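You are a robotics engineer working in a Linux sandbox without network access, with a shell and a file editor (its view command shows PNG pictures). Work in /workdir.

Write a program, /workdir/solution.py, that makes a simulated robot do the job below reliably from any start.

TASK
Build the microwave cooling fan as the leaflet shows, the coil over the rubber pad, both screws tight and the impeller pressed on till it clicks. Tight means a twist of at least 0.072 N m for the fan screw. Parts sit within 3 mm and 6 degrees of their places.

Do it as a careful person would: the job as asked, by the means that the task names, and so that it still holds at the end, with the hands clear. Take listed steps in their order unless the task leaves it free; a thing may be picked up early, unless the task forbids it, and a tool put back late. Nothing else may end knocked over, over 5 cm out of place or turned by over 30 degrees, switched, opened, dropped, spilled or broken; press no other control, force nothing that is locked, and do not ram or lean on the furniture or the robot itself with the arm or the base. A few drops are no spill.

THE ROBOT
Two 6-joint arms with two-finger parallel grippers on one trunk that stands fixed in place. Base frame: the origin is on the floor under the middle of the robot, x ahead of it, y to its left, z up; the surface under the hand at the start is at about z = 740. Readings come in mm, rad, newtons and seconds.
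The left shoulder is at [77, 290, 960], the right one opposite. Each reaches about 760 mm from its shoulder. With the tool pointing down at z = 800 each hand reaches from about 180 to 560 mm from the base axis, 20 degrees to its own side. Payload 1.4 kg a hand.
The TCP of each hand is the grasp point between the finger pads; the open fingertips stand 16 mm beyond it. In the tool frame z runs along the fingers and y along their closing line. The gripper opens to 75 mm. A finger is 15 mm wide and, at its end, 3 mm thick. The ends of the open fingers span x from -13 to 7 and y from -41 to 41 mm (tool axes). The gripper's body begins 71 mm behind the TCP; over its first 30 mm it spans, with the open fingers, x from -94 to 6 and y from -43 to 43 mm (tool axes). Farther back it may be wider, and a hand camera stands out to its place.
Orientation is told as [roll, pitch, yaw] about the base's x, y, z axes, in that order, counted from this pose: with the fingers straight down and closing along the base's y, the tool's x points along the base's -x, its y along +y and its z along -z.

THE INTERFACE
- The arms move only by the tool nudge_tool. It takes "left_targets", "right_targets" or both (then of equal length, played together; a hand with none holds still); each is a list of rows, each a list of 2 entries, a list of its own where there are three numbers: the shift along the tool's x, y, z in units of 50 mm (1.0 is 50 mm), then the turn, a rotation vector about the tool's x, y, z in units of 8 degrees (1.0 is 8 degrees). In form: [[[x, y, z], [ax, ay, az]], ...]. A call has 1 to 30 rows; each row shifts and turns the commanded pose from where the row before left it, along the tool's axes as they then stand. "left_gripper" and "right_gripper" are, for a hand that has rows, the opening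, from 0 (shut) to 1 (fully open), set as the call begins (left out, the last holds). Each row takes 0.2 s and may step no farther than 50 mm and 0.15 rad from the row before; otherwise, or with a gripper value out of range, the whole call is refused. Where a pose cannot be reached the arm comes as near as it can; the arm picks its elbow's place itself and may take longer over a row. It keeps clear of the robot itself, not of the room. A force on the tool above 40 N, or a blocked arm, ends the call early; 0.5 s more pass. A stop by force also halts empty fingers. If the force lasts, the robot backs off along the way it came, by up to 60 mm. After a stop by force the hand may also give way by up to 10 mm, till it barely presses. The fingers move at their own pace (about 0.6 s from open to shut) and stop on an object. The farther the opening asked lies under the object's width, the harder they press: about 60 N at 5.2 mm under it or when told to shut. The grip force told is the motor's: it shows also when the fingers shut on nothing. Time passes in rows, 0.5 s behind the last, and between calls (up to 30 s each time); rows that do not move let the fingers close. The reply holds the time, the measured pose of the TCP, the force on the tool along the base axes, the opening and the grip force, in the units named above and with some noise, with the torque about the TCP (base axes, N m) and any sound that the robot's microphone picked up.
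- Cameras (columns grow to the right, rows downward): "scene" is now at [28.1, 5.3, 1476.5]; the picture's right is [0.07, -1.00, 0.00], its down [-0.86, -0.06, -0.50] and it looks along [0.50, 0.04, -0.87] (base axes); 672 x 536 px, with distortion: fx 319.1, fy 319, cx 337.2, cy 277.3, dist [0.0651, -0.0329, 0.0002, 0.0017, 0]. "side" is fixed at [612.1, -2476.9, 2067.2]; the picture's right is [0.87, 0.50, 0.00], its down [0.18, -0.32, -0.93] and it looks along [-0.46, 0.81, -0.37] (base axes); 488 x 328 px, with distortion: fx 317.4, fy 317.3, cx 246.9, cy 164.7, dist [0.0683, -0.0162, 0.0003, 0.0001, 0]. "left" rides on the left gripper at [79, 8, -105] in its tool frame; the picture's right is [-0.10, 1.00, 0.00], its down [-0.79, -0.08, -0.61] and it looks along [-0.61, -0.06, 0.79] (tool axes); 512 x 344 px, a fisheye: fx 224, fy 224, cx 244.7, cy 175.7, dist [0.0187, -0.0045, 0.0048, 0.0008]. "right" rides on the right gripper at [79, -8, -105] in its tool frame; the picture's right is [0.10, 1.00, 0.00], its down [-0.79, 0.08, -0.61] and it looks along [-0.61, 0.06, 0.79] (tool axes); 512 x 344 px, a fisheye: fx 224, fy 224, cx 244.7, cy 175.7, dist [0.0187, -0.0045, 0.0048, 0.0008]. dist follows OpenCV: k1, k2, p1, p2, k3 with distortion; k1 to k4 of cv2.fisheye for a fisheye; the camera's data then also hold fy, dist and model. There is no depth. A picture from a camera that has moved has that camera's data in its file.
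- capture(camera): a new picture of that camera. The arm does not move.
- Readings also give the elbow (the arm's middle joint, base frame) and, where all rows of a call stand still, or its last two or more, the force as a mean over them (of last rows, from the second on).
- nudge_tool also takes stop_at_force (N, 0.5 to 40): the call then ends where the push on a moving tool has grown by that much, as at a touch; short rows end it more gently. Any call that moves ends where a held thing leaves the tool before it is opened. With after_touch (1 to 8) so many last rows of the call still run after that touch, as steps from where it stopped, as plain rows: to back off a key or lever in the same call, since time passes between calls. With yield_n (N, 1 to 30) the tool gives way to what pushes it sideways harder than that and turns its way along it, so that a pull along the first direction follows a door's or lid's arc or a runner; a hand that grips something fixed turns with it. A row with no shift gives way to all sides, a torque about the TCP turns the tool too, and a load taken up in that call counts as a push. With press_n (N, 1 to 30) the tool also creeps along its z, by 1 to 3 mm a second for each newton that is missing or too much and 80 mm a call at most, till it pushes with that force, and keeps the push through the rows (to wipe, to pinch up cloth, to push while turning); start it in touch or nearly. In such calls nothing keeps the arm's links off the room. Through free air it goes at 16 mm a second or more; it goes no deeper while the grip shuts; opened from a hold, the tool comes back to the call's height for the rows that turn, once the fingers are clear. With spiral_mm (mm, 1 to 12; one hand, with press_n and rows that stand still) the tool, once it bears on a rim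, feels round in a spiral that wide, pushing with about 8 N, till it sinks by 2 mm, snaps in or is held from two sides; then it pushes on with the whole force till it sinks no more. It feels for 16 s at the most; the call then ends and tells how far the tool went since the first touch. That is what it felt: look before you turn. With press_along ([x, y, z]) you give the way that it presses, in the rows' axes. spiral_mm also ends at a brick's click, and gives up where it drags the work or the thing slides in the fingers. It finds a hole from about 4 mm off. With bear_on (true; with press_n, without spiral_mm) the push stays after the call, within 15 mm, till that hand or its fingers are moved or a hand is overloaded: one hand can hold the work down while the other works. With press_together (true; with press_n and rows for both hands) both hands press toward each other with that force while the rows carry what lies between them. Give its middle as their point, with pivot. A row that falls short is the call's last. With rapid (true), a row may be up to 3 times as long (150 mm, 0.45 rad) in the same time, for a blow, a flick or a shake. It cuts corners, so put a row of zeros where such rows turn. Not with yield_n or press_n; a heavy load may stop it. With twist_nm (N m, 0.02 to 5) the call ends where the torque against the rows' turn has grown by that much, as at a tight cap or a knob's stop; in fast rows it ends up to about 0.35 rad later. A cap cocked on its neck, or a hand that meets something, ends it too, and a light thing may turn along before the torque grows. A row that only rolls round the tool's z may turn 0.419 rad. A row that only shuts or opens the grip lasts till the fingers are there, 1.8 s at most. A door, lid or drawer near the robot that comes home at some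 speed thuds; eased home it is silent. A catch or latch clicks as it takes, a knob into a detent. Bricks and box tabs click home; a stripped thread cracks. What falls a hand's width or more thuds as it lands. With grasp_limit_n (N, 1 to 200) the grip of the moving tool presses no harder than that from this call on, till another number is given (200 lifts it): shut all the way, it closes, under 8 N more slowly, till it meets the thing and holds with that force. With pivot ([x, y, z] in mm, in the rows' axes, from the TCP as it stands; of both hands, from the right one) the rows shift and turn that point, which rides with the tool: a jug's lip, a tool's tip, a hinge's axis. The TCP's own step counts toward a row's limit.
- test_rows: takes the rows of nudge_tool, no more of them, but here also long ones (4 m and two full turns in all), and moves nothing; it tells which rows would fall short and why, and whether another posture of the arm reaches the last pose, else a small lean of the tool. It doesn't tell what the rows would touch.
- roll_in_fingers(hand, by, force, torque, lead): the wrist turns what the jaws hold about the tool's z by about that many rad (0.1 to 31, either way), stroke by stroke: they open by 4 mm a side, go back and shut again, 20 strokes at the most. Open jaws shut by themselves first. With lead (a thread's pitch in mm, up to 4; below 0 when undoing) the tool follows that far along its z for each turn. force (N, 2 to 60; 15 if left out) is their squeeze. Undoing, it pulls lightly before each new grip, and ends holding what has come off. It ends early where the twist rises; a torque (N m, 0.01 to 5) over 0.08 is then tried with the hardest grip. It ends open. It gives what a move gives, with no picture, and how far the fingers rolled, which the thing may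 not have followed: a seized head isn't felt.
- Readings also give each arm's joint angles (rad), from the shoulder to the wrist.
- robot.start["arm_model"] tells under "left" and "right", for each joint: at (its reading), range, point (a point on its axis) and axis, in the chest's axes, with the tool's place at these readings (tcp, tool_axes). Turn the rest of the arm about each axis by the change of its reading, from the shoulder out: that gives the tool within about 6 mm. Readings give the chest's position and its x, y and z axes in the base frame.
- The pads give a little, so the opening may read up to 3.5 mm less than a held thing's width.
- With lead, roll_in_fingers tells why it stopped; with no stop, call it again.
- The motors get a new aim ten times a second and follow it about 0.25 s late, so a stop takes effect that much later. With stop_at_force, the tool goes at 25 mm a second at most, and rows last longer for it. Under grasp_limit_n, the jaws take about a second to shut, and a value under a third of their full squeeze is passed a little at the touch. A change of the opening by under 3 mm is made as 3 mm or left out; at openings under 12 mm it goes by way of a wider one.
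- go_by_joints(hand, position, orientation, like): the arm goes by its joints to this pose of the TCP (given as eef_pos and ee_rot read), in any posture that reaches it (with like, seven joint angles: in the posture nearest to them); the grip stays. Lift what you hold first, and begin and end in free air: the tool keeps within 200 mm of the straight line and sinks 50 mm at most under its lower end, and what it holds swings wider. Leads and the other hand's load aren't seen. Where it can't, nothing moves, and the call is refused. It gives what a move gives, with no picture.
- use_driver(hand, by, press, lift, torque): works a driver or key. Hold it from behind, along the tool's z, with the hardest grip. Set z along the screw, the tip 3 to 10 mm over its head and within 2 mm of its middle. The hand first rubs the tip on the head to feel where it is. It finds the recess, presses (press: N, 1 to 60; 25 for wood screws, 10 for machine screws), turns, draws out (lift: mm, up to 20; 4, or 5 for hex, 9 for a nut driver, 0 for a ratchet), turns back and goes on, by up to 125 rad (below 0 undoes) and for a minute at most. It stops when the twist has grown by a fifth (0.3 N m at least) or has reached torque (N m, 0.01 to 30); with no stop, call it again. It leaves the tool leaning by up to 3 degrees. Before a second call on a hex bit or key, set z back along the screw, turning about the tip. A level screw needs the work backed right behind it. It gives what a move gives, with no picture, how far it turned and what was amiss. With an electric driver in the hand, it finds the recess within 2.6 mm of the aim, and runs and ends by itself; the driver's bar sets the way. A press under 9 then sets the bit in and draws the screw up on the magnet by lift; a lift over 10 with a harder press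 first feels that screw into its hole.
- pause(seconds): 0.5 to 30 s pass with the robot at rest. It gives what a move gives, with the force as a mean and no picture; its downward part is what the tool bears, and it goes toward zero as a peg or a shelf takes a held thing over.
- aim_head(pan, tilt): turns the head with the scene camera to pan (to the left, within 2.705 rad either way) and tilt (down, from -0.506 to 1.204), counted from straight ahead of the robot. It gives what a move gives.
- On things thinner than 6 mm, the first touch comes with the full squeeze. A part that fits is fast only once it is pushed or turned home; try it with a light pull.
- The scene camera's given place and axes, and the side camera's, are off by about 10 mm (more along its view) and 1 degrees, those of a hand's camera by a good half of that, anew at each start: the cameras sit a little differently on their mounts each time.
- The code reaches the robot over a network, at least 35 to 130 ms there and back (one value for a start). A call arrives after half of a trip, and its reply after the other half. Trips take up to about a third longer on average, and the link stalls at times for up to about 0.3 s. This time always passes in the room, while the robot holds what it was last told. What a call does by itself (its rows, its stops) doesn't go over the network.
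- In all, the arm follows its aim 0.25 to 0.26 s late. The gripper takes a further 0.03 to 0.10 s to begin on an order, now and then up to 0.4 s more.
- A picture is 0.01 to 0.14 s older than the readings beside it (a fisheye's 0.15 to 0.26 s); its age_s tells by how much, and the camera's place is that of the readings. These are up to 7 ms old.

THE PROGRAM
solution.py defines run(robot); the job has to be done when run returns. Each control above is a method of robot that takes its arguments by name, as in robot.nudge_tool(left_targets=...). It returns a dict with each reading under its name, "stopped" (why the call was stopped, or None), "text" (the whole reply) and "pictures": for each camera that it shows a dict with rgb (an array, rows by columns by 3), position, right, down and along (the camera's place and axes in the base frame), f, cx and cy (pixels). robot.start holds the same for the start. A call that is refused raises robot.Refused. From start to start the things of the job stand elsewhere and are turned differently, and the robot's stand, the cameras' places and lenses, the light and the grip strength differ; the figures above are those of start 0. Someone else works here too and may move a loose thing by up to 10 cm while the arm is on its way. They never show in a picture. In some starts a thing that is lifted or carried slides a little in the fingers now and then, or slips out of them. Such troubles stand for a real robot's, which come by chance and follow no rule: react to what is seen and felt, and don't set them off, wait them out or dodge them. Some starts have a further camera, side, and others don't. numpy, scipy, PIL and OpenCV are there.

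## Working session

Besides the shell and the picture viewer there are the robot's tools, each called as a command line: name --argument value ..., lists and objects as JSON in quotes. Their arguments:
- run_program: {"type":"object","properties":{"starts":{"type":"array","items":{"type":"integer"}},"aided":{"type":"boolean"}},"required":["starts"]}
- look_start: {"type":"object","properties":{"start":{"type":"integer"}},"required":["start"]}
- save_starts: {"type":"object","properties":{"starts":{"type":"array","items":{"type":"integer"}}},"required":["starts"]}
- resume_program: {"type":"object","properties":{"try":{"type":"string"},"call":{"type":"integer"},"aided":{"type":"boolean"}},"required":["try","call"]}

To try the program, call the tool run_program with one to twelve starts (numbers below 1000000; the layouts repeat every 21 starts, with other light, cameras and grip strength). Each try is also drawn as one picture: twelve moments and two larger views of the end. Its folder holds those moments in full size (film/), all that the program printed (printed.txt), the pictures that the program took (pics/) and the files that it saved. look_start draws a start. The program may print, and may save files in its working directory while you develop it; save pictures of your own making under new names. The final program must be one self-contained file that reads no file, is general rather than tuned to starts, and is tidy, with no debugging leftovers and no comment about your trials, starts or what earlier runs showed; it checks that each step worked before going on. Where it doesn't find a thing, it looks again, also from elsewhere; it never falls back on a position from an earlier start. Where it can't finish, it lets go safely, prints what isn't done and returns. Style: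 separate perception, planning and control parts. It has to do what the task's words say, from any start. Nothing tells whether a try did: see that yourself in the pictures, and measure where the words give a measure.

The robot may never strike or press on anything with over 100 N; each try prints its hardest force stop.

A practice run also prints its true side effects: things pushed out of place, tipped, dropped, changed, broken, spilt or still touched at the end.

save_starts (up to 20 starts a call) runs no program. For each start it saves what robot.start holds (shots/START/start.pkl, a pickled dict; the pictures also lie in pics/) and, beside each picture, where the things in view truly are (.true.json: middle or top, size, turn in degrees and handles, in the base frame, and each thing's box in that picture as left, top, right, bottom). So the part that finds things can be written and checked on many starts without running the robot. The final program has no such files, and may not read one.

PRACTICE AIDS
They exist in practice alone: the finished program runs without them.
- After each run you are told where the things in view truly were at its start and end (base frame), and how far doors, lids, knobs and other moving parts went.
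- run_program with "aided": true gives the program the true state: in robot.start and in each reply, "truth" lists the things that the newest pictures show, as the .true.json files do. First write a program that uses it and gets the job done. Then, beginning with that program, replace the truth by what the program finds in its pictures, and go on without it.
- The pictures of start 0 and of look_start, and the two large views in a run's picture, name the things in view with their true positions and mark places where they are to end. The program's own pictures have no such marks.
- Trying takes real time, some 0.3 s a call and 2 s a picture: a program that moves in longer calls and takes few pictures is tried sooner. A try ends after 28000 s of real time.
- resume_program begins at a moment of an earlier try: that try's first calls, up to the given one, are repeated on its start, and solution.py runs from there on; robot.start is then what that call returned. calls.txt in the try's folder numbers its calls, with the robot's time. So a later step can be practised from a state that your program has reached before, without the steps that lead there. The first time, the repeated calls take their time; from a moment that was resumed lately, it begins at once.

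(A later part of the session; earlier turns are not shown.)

```bash
cd /workdir; ls; wc -l src/*.py dev/*.py; cat build.sh
```

```text
build.sh
c1.pkl
c2.pkl
c3.pkl
claims
dev
dims.pkl
finger.pkl
imp.pkl
lay.py
mont.py
obs.pkl
pics
runs
shots
solution.py
src
start0
store
t.py
v
   143 src/00_head.py
    95 src/10_kin.py
   119 src/20_shapes.py
    68 src/22_hand.py
   199 src/24_parts.py
   213 src/30_picture.py
   130 src/35_map.py
   104 src/40_calib.py
   236 src/45_bench.py
   268 src/50_plan.py
   263 src/60_arm.py
   112 src/70_scout.py
   156 src/80_handle.py
    37 src/90_job.py
    30 dev/calib.py
    53 dev/dims1.py
    33 dev/e1.py
    32 dev/e2.py
    38 dev/e3.py
    24 dev/e4.py
    34 dev/e5.py
    22 dev/e6.py
    22 dev/e7.py
    52 dev/e8.py
    51 dev/fake.py
    15 dev/g1.py
    12 dev/g2.py
    18 dev/jl.py
    30 dev/kin0.py
    39 dev/lib0.py
     7 dev/load.py
    21 dev/p1.py
    12 dev/p10.py
    10 dev/p11.py
     9 dev/p2.py
    38 dev/p3.py
    18 dev/p4.py
    10 dev/p5.py
    22 dev/p6.py
    23 dev/p7.py
    19 dev/p8.py
    27 dev/p9.py
    11 dev/r1.py
    82 dev/rec.py
    33 dev/s1.py
    43 dev/tools.py
   120 dev/vis0.py
    35 dev/x0.py
    45 dev/xp.py
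  3233 total
#!/bin/bash
# build.sh [dev files...]: concatenates the sources
rm -rf claims; mkdir claims
cat src/*.py "$@" > solution.py; python -c "import solution"
```

```bash
cd /workdir; cat src/00_head.py src/10_kin.py
```

```text
"""Builds the microwave cooling fan from the parts scattered on the bench.

Lengths are in mm and angles in rad. A pose is a 4x4 matrix.
"""
import itertools
from dataclasses import astuple, dataclass, field, replace
from functools import cached_property, lru_cache

import cv2
import numpy as np
from scipy.optimize import least_squares
from scipy.spatial import ConvexHull
from scipy.spatial.transform import Rotation

cv2.setNumThreads(1)

TABLE_Z = 740.0
SIDES = ("left", "right")
UP = np.array([0.0, 0.0, 1.0])
HEADINGS = np.arange(24) * np.pi / 12


class Failed(Exception):
    """A step did not work; the message says what was seen or felt."""


# ======================================================================
# Geometry
# ======================================================================

def pose(rotation=None, position=None):
    out = np.eye(4)
    if rotation is not None:
        out[:3, :3] = rotation
    if position is not None:
        out[:3, 3] = position
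    return out


def shift(x, y, z):
    return pose(position=(x, y, z))


def moved(frame, step):
    """The frame shifted by a step given in the axes of its parent."""
    return pose(position=step) @ frame


def inverse(frame):
    return np.linalg.inv(frame)


def apply(frame, points):
    """Points given in a frame, or in each of several frames, in the parent's axes."""
    points = np.asarray(points, float)
    origin = frame[..., None, :3, 3] if frame.ndim > 2 and points.ndim > 1 else frame[..., :3, 3]
    return points @ frame[..., :3, :3].swapaxes(-1, -2) + origin


def rotation(vector):
    return cv2.Rodrigues(np.asarray(vector, float))[0]


def rotation_vector(matrix):
    return Rotation.from_matrix(matrix).as_rotvec()


def from_twist(twist):
    return pose(rotation(twist[3:]), twist[:3])


def to_twist(frame):
    return np.r_[frame[:3, 3], rotation_vector(frame[:3, :3])]


def turn(axis, angle):
    """Poses turned about the x, y or z axis (0, 1, 2), one for each angle."""
    angle = np.asarray(angle, float)
    i, j = (axis + 1) % 3, (axis + 2) % 3
    out = np.tile(np.eye(4), angle.shape + (1, 1))
    out[..., i, i] = out[..., j, j] = np.cos(angle)
    out[..., j, i] = np.sin(angle)
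    out[..., i, j] = -np.sin(angle)
    return out


def planar(x, y, yaw=0.0, z=TABLE_Z):
    return shift(x, y, z) @ turn(2, yaw)


def heading(frame):
    return np.arctan2(frame[1, 0], frame[0, 0])


def lean(frame):
    return np.arccos(np.clip(frame[2, 2], -1, 1))


def unit(vectors):
    return vectors / np.maximum(norm(vectors)[..., None], 1e-12)


def norm(vectors):
    return np.linalg.norm(vectors, axis=-1)


def wrap(angle, period=2 * np.pi):
    return (angle + period / 2) % period - period / 2


def blend(start, end, share):
    turned = rotation_vector(start[:3, :3].T @ end[:3, :3])
    return pose(start[:3, :3] @ rotation(turned * share),
                start[:3, 3] + share * (end[:3, 3] - start[:3, 3]))


def along_ray(frame, eye, rise):
    """The frame moved along the line of sight from the eye, so that it rises by this much."""
    way = frame[:3, 3] - eye
    return moved(frame, way * rise / way[2])


def spread(shifts, turns, about=np.eye(4)):
    """The covariance of a twist, from standard deviations along and about the axes of a frame in the thing."""
    axes, point = about[:3, :3], about[:3, 3]
    carry = np.block([[axes, np.cross(point, axes.T).T], [np.zeros((3, 3)), axes]])
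    return carry @ np.diag(np.r_[np.broadcast_to(shifts, 3), np.broadcast_to(turns, 3)] ** 2) @ carry.T


def lattice(spacing, *extents):
    """All points of a grid that reaches this far either way along each axis."""
    axes = [np.arange(-(e // spacing), e // spacing + 1) * spacing for e in extents]
    return np.stack(np.meshgrid(*axes, indexing="ij"), -1).reshape(-1, len(extents)).astype(float)


TOOL_DOWN = pose(np.diag([-1.0, 1.0, -1.0]))


def tool_pose(position, yaw=0.0, pitch=0.0):
    """A tool pointing down. Yaw 0 has the camera on the -x side; a negative pitch lowers it."""
    return shift(*position) @ turn(2, yaw) @ turn(1, pitch) @ TOOL_DOWN


# ======================================================================
# Kinematics
# ======================================================================

class Kinematics:
    """One arm. The left arm's angles are mirrored so that both arms share the formulas."""

    SHOULDER = 20.0
    UPPER = 264.0
    FORE = np.array([245.0, 60.0])
    WRIST = 74.0
    HAND = np.array([44.0, 0.0, 166.3])
    REAL_JOINTS = [0, 1, 3, 4, 5, 6]

    def __init__(self, side, start):
        self.sign = np.array([-1, 1, 1, 1, -1, -1] if side == "left" else [1] * 6)
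        self.root = np.array([60.0, 300.0 if side == "left" else -300.0, 960.0])
        limits = np.array(start["arm_model"][side]["range"])[self.REAL_JOINTS]
        self.mirror_at = np.array([0, 0, 0, 0, np.pi if side == "left" else 0, 0])
        self.limits = np.sort(self.own_angles(limits.T).T, axis=1)

    def own_angles(self, angles):
        return self.mirror_at + self.sign * angles

    def frames(self, q):
        """The frame after each joint, and the tool's."""
        q = np.moveaxis(np.asarray(q, float), -1, 0)
        right_angle = np.pi / 2
        out = [shift(*self.root) @ turn(2, q[0])]
        out.append(out[-1] @ shift(self.SHOULDER, 0, 0) @ turn(1, q[1]))
        out.append(out[-1] @ shift(0, 0, self.UPPER) @ turn(1, q[2] - right_angle))
        out.append(out[-1] @ shift(self.FORE[0], 0, self.FORE[1]) @ turn(1, q[3] - right_angle))
        out.append(out[-1] @ shift(0, 0, -self.WRIST) @ turn(0, right_angle - q[4]))
        out.append(out[-1] @ turn(2, -q[5]))
        out.append(out[-1] @ TOOL_DOWN @ shift(*self.HAND))
        return out

    def forward(self, q):
        return self.frames(q)[-1]

    def jacobian(self, q, point=None):
        """How a point of the hand (rows 0 to 2) and the hand's turn (3 to 5) follow each joint."""
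        frames = self.frames(q)
        point = frames[-1][..., :3, 3] if point is None else point
        axes = np.stack([sign * frame[..., :3, column] for frame, column, sign
                         in zip(frames, (2, 1, 1, 1, 0, 2), (1, 1, 1, 1, -1, -1))], -2)
        arms = np.stack([point - frame[..., :3, 3] for frame in frames[:6]], -2)
        return np.swapaxes(np.concatenate([np.cross(axes, arms), axes], -1), -1, -2)

    def solve(self, tools):
        """The joint angles for tool poses, and how far (rad) each stays inside the limits."""
        axes = tools[..., :3, :3]
        wrist = tools[..., :3, 3] - axes @ self.HAND - self.root
        swing = np.arctan2(wrist[..., 1], wrist[..., 0])
        local = turn(2, -swing)[..., :3, :3] @ axes @ TOOL_DOWN[:3, :3]
        pitch = np.arctan2(local[..., 0, 2], local[..., 2, 2])
        sideways = np.arcsin(np.clip(-local[..., 1, 2], -1, 1))
        roll = np.arctan2(local[..., 1, 0], local[..., 1, 1])
        out = np.hypot(wrist[..., 0], wrist[..., 1]) - self.SHOULDER + self.WRIST * np.sin(pitch)
        up = wrist[..., 2] + self.WRIST * np.cos(pitch)
        fore = norm(self.FORE)
        cosine = (out ** 2 + up ** 2 - self.UPPER ** 2 - fore ** 2) / (2 * self.UPPER * fore)
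        bend = np.arccos(np.clip(cosine, -1, 1))
        shoulder = np.arctan2(out, up) - np.arctan2(fore * np.sin(bend), self.UPPER + fore * np.cos(bend))
        elbow = bend + np.arctan2(self.FORE[1], self.FORE[0])
        q = np.stack([swing, shoulder, elbow, pitch - shoulder - elbow + np.pi,
                      np.pi / 2 - sideways, -roll], -1)
        return q, np.where(cosine < 1, self.margin(q), 1 - cosine)

    def margin(self, q):
        """How far the joints stay inside their limits, and the elbow from being straight."""
        bend = q[..., 2] - np.arctan2(self.FORE[1], self.FORE[0])
        return np.minimum(np.minimum(q - self.limits[:, 0], self.limits[:, 1] - q).min(-1), bend / 3)

    def refine(self, q, tool):
        """Joint angles that agree best with both the angle readings and the finer pose reading."""
        here = self.forward(q)
        error = np.r_[tool[:3, 3] - here[:3, 3], rotation_vector(tool[:3, :3] @ here[:3, :3].T)]
        jacobian = self.jacobian(q)
        noise = np.diag([0.1] * 3 + [0.0007] * 3) ** 2 / 0.001 ** 2
        return q + jacobian.T @ np.linalg.solve(jacobian @ jacobian.T + noise, error)

    def gravity_torques(self, q):
        """Rough torque (N m) of the arm's weight on each joint."""
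        frames = self.frames(q)
        at = [frame[..., :3, 3] for frame in frames]
        hand = (frames[6] @ np.array([-35.0, 0.0, -80.0, 1.0]))[..., :3]
        masses = ((1.47, (at[1] + at[2]) / 2, 2), (0.98, (at[2] + at[3]) / 2, 3),
                  (0.47, at[4], 4), (1.1, 0.35 * at[4] + 0.65 * hand, 6))
        torques = 0.0
        for mass, point, joints in masses:
            torques = torques - 9.81e-3 * mass * self.jacobian(q, point)[..., 2, :] * (np.arange(6) < joints)
        return torques
```

```bash
cd /workdir; cat src/20_shapes.py src/22_hand.py src/24_parts.py
```

```text
# ======================================================================
# Shapes
# ======================================================================

class Shape:
    """A rigid thing as a camera or a finger meets it: sampled edges and solid pieces."""

    def __init__(self, spacing=2.0):
        self.spacing = spacing
        self.points = np.empty((0, 3))
        self.tangents = np.empty((0, 3))
        self.blocks = []
        self.cylinders = []
        self.hulls = []

    def _add_edge(self, points, tangents):
        self.points = np.vstack([self.points, points])
        self.tangents = np.vstack([self.tangents, np.broadcast_to(tangents, points.shape)])

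    def line(self, *corners):
        corners = np.array(corners, float)
        for start, end in zip(corners, corners[1:]):
            self._add_edge(between(start, end, self.spacing), unit(end - start))
        return self

    def circle(self, x, y, z, radius, arc=(0, 2 * np.pi)):
        angles = between(*np.array(arc)[:, None], min(self.spacing / radius, 0.5))[:, 0]
        across = np.c_[np.cos(angles), np.sin(angles), 0 * angles]
        self._add_edge(radius * across + (x, y, z), np.cross(UP, across))
        return self

    def rectangle(self, xs, ys, z, rounding=0.0):
        (x0, x1), (y0, y1), r = xs, ys, rounding
        for y in ys:
            self.line((x0 + r, y, z), (x1 - r, y, z))
        for x in xs:
            self.line((x, y0 + r, z), (x, y1 - r, z))
        return self

    def block(self, corners):
        """A convex solid without edges of its own."""
        self.blocks.append(np.unique(ConvexHull(corners).equations.round(6), axis=0))
        self.hulls.append(np.array(corners, float))
        return self

    def box(self, xs, ys, zs, rounding=0.0):
        self.block(list(itertools.product(xs, ys, zs)))
        self.rectangle(xs, ys, zs[0], rounding).rectangle(xs, ys, zs[1], rounding)
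        if not rounding:
            for x, y in itertools.product(xs, ys):
                self.line((x, y, zs[0]), (x, y, zs[1]))
        return self

    def cylinder(self, x, y, zs, radius, hole=0.0):
        self.cylinders.append((x, y, *zs, radius))
        self.hulls.append(np.array([(x + radius * np.cos(a), y + radius * np.sin(a), z) for a in np.arange(12) * np.pi / 6 for z in zs]))
        self.circle(x, y, zs[0], radius).circle(x, y, zs[1], radius)
        return self.circle(x, y, zs[1], hole) if hole else self

    def edges(self, eye):
        """Points and tangents of all edges, with the cylinders' outlines as seen from the eye."""
        points = [self.points]
        for x, y, low, high, radius in self.cylinders:
            toward = eye[:2] - (x, y)
            spread = np.arccos(radius / max(norm(toward), 1.01 * radius))
            for angle in np.arctan2(toward[1], toward[0]) + np.array([-spread, spread]):
                side = (x + radius * np.cos(angle), y + radius * np.sin(angle))
                points.append(between(np.r_[side, low], np.r_[side, high], self.spacing))
        points = np.vstack(points)
        return points, np.vstack([self.tangents, np.tile(UP, (len(points) - len(self.points), 1))])

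    def hides(self, eye, points, grown=-0.15):
        """Which points a solid hides from the eye."""
        ways = eye - points
        ways[np.abs(ways) < 1e-9] = 1e-9
        hidden = np.zeros(len(points), bool)
        for planes in self.blocks:
            rate = ways @ planes[:, :3].T + 1e-12
            cross = (grown - planes[:, 3] - points @ planes[:, :3].T) / rate
            hidden |= np.where(rate < 0, cross, 0).max(1, initial=0) < np.where(rate > 0, cross, 1).min(1, initial=1)
        flat = (ways[:, :2] ** 2).sum(1)
        for x, y, low, high, radius in self.cylinders:
            offsets = points[:, :2] - (x, y)
            middle = -(offsets * ways[:, :2]).sum(1) / flat
            half = np.sqrt(np.maximum(middle ** 2 - ((offsets ** 2).sum(1) - (radius + grown) ** 2) / flat, 0))
            ends = np.sort((np.array([low - grown, high + grown]) - points[:, 2:]) / ways[:, 2:], axis=1)
            hidden |= (np.maximum(np.maximum(middle - half, ends[:, 0]), 0)
                       < np.minimum(np.minimum(middle + half, ends[:, 1]), 1))
        return hidden

    def distance(self, points):
        """A lower bound of each point's distance from the solids; below zero inside them."""
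        out = np.full(points.shape[:-1], np.inf)
        for planes in self.blocks:
            out = np.minimum(out, (points @ planes[:, :3].T + planes[:, 3]).max(-1))
        for x, y, low, high, radius in self.cylinders:
            along = np.maximum(low - points[..., 2], points[..., 2] - high)
            out = np.minimum(out, np.maximum(np.hypot(points[..., 0] - x, points[..., 1] - y) - radius, along))
        return out

    @cached_property
    def ball(self):
        """The middle and the radius of a ball that holds the shape."""
        middle = (self.points.min(0) + self.points.max(0)) / 2
        return middle, norm(self.points - middle).max()

    @cached_property
    def skin(self):
        """Points all over the solids' surfaces."""
        low, high = self.points.min(0), self.points.max(0)
        grid = lattice(1.25, *(high - low) / 2 + 1) + (low + high) / 2
        return grid[np.abs(self.distance(grid) + 0.3) < 0.7]


def between(start, end, spacing):
    count = max(1, int(round(norm(end - start) / spacing)))
    return start + (np.arange(count)[:, None] + 0.5) / count * (end - start)


class Hand:
    """The gripper in the tool's frame."""

    TIP = 16.0
    FRONT = 6.5
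    BACK = -4.2
    SKIN = 1.0
    PAD = np.array([0.0, 0.0, 12.0])
    FULL_OPENING = 75.0
    # Up the finger: z, its thickness, the x of its back edge and how far its inner face recedes.
    PROFILE = np.array([[TIP, 2.65, BACK, 0.0], [4.0, 4.75, -15.5, 0.0], [-12.0, 7.55, -30.0, 0.9],
                        [-29.0, 14.6, -45.2, 1.9], [-50.0, 23.2, -64.0, 3.0], [-58.0, 24.5, -72.0, 3.0]])
    CASING = [((-94, 7), (-45, 45), (-101, -57)), ((-78, -10), (-34, 34), (-235, -101)),
              ((55, 102), (-31, 31), (-142, -90)), ((-10, 75), (-22, 22), (-150, -122))]

    @classmethod
    def finger(cls, opening, side, levels):
        """Corners of one finger, four at each of the chosen levels of the profile."""
        return np.array([[(x, side * (opening / 2 + y), z) for x, y in
                          ((cls.FRONT, gap), (cls.FRONT, thick), (back, thick), (back, gap))]
                         for z, thick, back, gap in cls.PROFILE[levels]])

    @classmethod
    @lru_cache(maxsize=64)
    def shape(cls, opening):
        shape = Shape()
        for side in (-1, 1):
            corners = cls.finger(opening, side, slice(None))
            shape.block(corners[:3].reshape(-1, 3)).block(corners[2:].reshape(-1, 3))
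            shape.line(corners[0, 0], *corners[:5, 1])
            if opening > 30:
                shape.line(corners[0, 0], *corners[:4, 3])
        wide = max(45, opening / 2 + 25)
        shape.block(list(itertools.product((-94, 7), (-wide, wide), (-72, -57))))
        shape.block(list(itertools.product((-12, 7), (-opening / 2 - 1, opening / 2 + 1), (-57, -45))))
        for extent in cls.CASING[:2]:
            shape.block(list(itertools.product(*extent)))
        return shape

    @classmethod
    @lru_cache(maxsize=64)
    def finger_points(cls, opening):
        """Points all over the fingers, densest at their ends."""
        points = []
        for side in (-1, 1):
            corners = cls.finger(opening, side, slice(None))
            for z in np.r_[16:-12:-4, -12:-60:-7.5]:
                ring = np.apply_along_axis(lambda c: np.interp(-z, -cls.PROFILE[:, 0], c), 0, corners)
                spacing = 4 + (cls.TIP - z) / 14
                points += [ring, *(between(a, b, spacing) for a, b in zip(ring, np.roll(ring, 1, 0)))]
        return np.vstack(points)

    @classmethod
    @lru_cache(maxsize=1)
    def casing_points(cls):
        points = []
        for extent in cls.CASING:
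            grid = np.meshgrid(*(np.linspace(a, b, 2 + int((b - a) / 16)) for a, b in extent), indexing="ij")
            grid = np.stack(grid, -1).reshape(-1, 3)
            points.append(grid[(grid[..., None] == extent).any((1, 2))])
        return np.vstack(points)

    @classmethod
    def lowest(cls, tools, opening):
        """The height of the lowest corner of the fingertips."""
        corners = np.vstack([cls.finger(opening, side, [0])[0] for side in (-1, 1)]) + (0, 0, cls.SKIN)
        return apply(tools, corners)[..., 2].min(-1)

POST_X = 22.5
MOTOR_Y = -2.7
POST_TOP = 72.0
PLATE_TOP = 12.0


def base_shape():
    shape = Shape(spacing=4.0).block(list(itertools.product((-69.2, 69.2), (-56.8, 56.8), (0, PLATE_TOP))))
    shape.rectangle((-69.2, 69.2), (-56.8, 56.8), PLATE_TOP, rounding=3)
    shape.rectangle((-35.3, 35.3), (-50.9, -38.6), PLATE_TOP)
    shape.box((-11.7, 11.7), (24.7, 40.0), (PLATE_TOP, 33.3))
    for x in (-POST_X, POST_X):
        shape.cylinder(x, MOTOR_Y, (PLATE_TOP, POST_TOP), 3.95, hole=1.9)
    return shape


def ring_shape(radius, hole):
    return Shape(1.5).cylinder(0, 0, (0, 10), radius, hole)


def bridge_shape(hole):
    shape = Shape().block(list(itertools.product((-29.5, 29.5), (-9, 9), (0, 8))))
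    for z in (0, 8):
        shape.rectangle((-30.5, 30.5), (-9, 9), z, rounding=5.2)
        for quarter, (x, y) in enumerate(((1, 1), (-1, 1), (-1, -1), (1, -1))):
            shape.circle(25.3 * x, 3.8 * y, z, 5.2, arc=(quarter * np.pi / 2, (quarter + 1) * np.pi / 2))
    return shape.circle(-POST_X, 0, 8, hole).circle(POST_X, 0, 8, hole)


def rotor_shape():
    shape = Shape().cylinder(0, 0, (0, 16), 3).cylinder(0, 0, (16, 36), 13.3)
    return shape.cylinder(0, 0, (36, 41), 6.1).cylinder(0, 0, (41, 81), 3)


def stator_shape():
    shape = Shape(2.5).box((-29.5, 29.5), (-20.5, 18.3), (0, 20), rounding=1).circle(0, 0, 20, 14.6)
    for side in (-1, 1):
        shape.circle(side * POST_X, 0, 20, 4.4)
        shape.box(sorted((side * 19.2, side * 29.5)), (18.3, 42.3), (2, 18))
        shape.box(sorted((side * 16.8, side * 19.2)), (19.3, 48.8), (-4.8, 24.8))
        shape.line((side * 6.3, 25, 24.3), (side * 6.3, 42, 24.3))
    return shape.block(list(itertools.product((-16.8, 16.8), (21.3, 46.8), (-3, 24))))


def screw_shape():
    return Shape(1.2).cylinder(0, 0, (0, 13.5), 2.5).cylinder(0, 0, (13.5, 18), 4.3)


def impeller_shape():
    shape = Shape(3.0).cylinder(0, 0, (0, 26), 11.3)
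    radii, angles, heights = np.array([(11.3, -0.61, 3.3), (29.4, -0.51, 3.3), (48.1, -0.40, 3.3), (52.2, -0.16, 6.6),
                                       (52.2, 0.21, 11.8), (48.4, 0.45, 15.1), (29.4, 0.40, 15.1), (11.3, 0.35, 15.1)]).T
    for blade in np.arange(5) * 0.4 * np.pi:
        outline = np.c_[radii * np.cos(angles + blade), radii * np.sin(angles + blade), heights]
        shape.line(*outline).block(np.vstack([outline - 1.5 * UP, outline - 2.0 * UP]))
    return shape


@dataclass(frozen=True)
class Grip:
    """Where the pads meet a part. The closing line is its x or y axis (0, 1), or any way across a round part.

    To merely bring the part nearer, the line may be askew by the swivel: the part turns as the fingers shut.
    """

    point: tuple
    width: float
    axis: int = None
    cost: float = 0.0
    swivel: float = 0.0


@dataclass(frozen=True)
class Colour:
    """Ranges of brightness, redness and blueness, counted from the bare table's."""

    brightness: tuple = (-9, 9)
    redness: tuple = (-9, 9)
    blueness: tuple = (-9, 9)


BARE = Colour((-0.45, 0.3), (-0.05, 0.06), (-0.07, 0.055))
STEEL = Colour((-0.5, 9), (-0.18, 0), (0.12, 0.32))
IRON = Colour((-1.4, 0), (-0.18, 0.02), (0.08, 0.35))
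GREY = Colour((-1.6, 9), (-0.16, 0.04), (0.04, 0.3))
CREAM = Colour((0.1, 9), (-0.16, 0), (0.05, 0.19))
BLACK = Colour((-9, -0.95), (-0.2, 0.15), (-0.1, 0.4))
BLUE = Colour(blueness=(0.33, 9))
RED = Colour(redness=(0.33, 9), blueness=(-0.15, 9))
WOOD = Colour((-0.8, 0.4), (0.08, 0.3), (-0.45, -0.1))
YELLOW = Colour(blueness=(-9, -0.3))


@dataclass(frozen=True)
class Patch:
    """A part's colour as seen from above, at which height it shows, and over which range of the part's y."""

    colour: Colour
    height: float
    ys: tuple = (-99, 99)


@dataclass(eq=False)
class Part:
    """A kind of part. Its origin is the middle of its underside, where it meets its guide."""

    name: str
    shape: Shape
    patches: tuple
    grips: tuple = ()
    period: float = 0.0
    mass: float = 0.01
    soft: bool = False
    rest: np.ndarray = field(default_factory=lambda: np.eye(4))

    @property
    def keyed(self):
        """Whether it has to be turned the right way to fit."""
        return self.period >= np.pi


BRIDGE_GRIPS = (Grip((0, 0, 4), 18, axis=1, swivel=0.6), Grip((0, 0, 4), 61, axis=0, cost=0.5))
RING_GRIPS = (Grip((0, 0, 5), 14),)

BASE = Part("base", base_shape(), (Patch(STEEL, PLATE_TOP),), period=2 * np.pi)
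GROMMET = Part("grommet", ring_shape(9.0, 4.5), (Patch(BLACK, 6),), (Grip((0, 0, 5), 18),), soft=True)
SPACER = Part("spacer", ring_shape(6.9, 4.5), (Patch(YELLOW, 6),), RING_GRIPS)
COLLAR = Part("collar", ring_shape(7.0, 3.5), (Patch(RED, 6),), RING_GRIPS)
FLAT_BRIDGE = Part("flat bridge", bridge_shape(4.5).circle(0, 0, 8, 5.6).circle(0, 0, 8, 3.4), (Patch(STEEL, 7),),
                   BRIDGE_GRIPS, np.pi, 0.03)
BLUE_BRIDGE = Part("blue bridge", bridge_shape(2.9).cylinder(0, 0, (8, 12), 7.8, hole=3.2), (Patch(BLUE, 7),),
                   BRIDGE_GRIPS, np.pi, 0.03)
ROTOR = Part("rotor", rotor_shape(), (Patch(GREY, 24), Patch(GREY, 32)), (Grip((0, 0, 58), 6),), mass=0.08)
STATOR = Part("stator", stator_shape(), (Patch(IRON, 20, (-21, 18)), Patch(YELLOW, 27, (23, 45))),
              (Grip((0, 7, 11), 59, axis=0), Grip((0, 13.2, 11), 67.3, axis=1, cost=2.0)), 2 * np.pi, 0.3,
              rest=shift(0, 0, 2.8) @ turn(0, 0.135))
SCREW = Part("screw", screw_shape(), (Patch(GREY, 4),), (Grip((0, 0, 15.8), 8.6, swivel=1.5),),
             rest=shift(0, 0, 3.7) @ turn(1, 1.42) @ shift(0, 0, -9))
IMPELLER = Part("impeller", impeller_shape(), (Patch(CREAM, 10),), (Grip((0, 0, 23), 22.6),), 0.4 * np.pi, 0.03)


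@dataclass(frozen=True)
class Slot:
    """A part's place: what guides it in, its x on the base, its height where it meets the guide and when home."""

    part: Part
    guide: Part
    x: float
    entry: float
    seat: float

    @property
    def frame(self):
        return shift(self.x, MOTOR_Y, self.seat)


def on_both_posts(part, guide, entry, seat):
    return [Slot(part, guide, x, entry, seat) for x in (-POST_X, POST_X)]


SHAFT_TOP = 106.0
LEAFLET = [
    *on_both_posts(GROMMET, BASE, POST_TOP, 12),
    Slot(FLAT_BRIDGE, BASE, 0, POST_TOP, 22),
    *on_both_posts(SPACER, BASE, POST_TOP, 30),
    Slot(ROTOR, FLAT_BRIDGE, 0, 30, SHAFT_TOP - 82),
    Slot(STATOR, BASE, 0, POST_TOP, 40),
    *on_both_posts(SPACER, BASE, POST_TOP, 60),
    Slot(BLUE_BRIDGE, ROTOR, 0, SHAFT_TOP, 70),
    *on_both_posts(SCREW, BLUE_BRIDGE, 78, 71),
    Slot(COLLAR, ROTOR, 0, SHAFT_TOP, 82),
    Slot(IMPELLER, ROTOR, 0, SHAFT_TOP, 92),
]


@dataclass(eq=False)
class Thing:
    """One part, where it is thought to be."""

    part: Part
    frame: np.ndarray

    @property
    def middle(self):
        return apply(self.frame, self.part.shape.ball[0])

    @property
    def radius(self):
        return self.part.shape.ball[1]

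    @property
    def upright(self):
        """A frame in the thing, at its middle, with the axes of the room."""
        return pose(self.frame[:3, :3].T, self.part.shape.ball[0])

    def swung(self, angles):
        """Twists of the thing about the vertical through its middle."""
        return self.upright @ turn(2, angles) @ inverse(self.upright)
```

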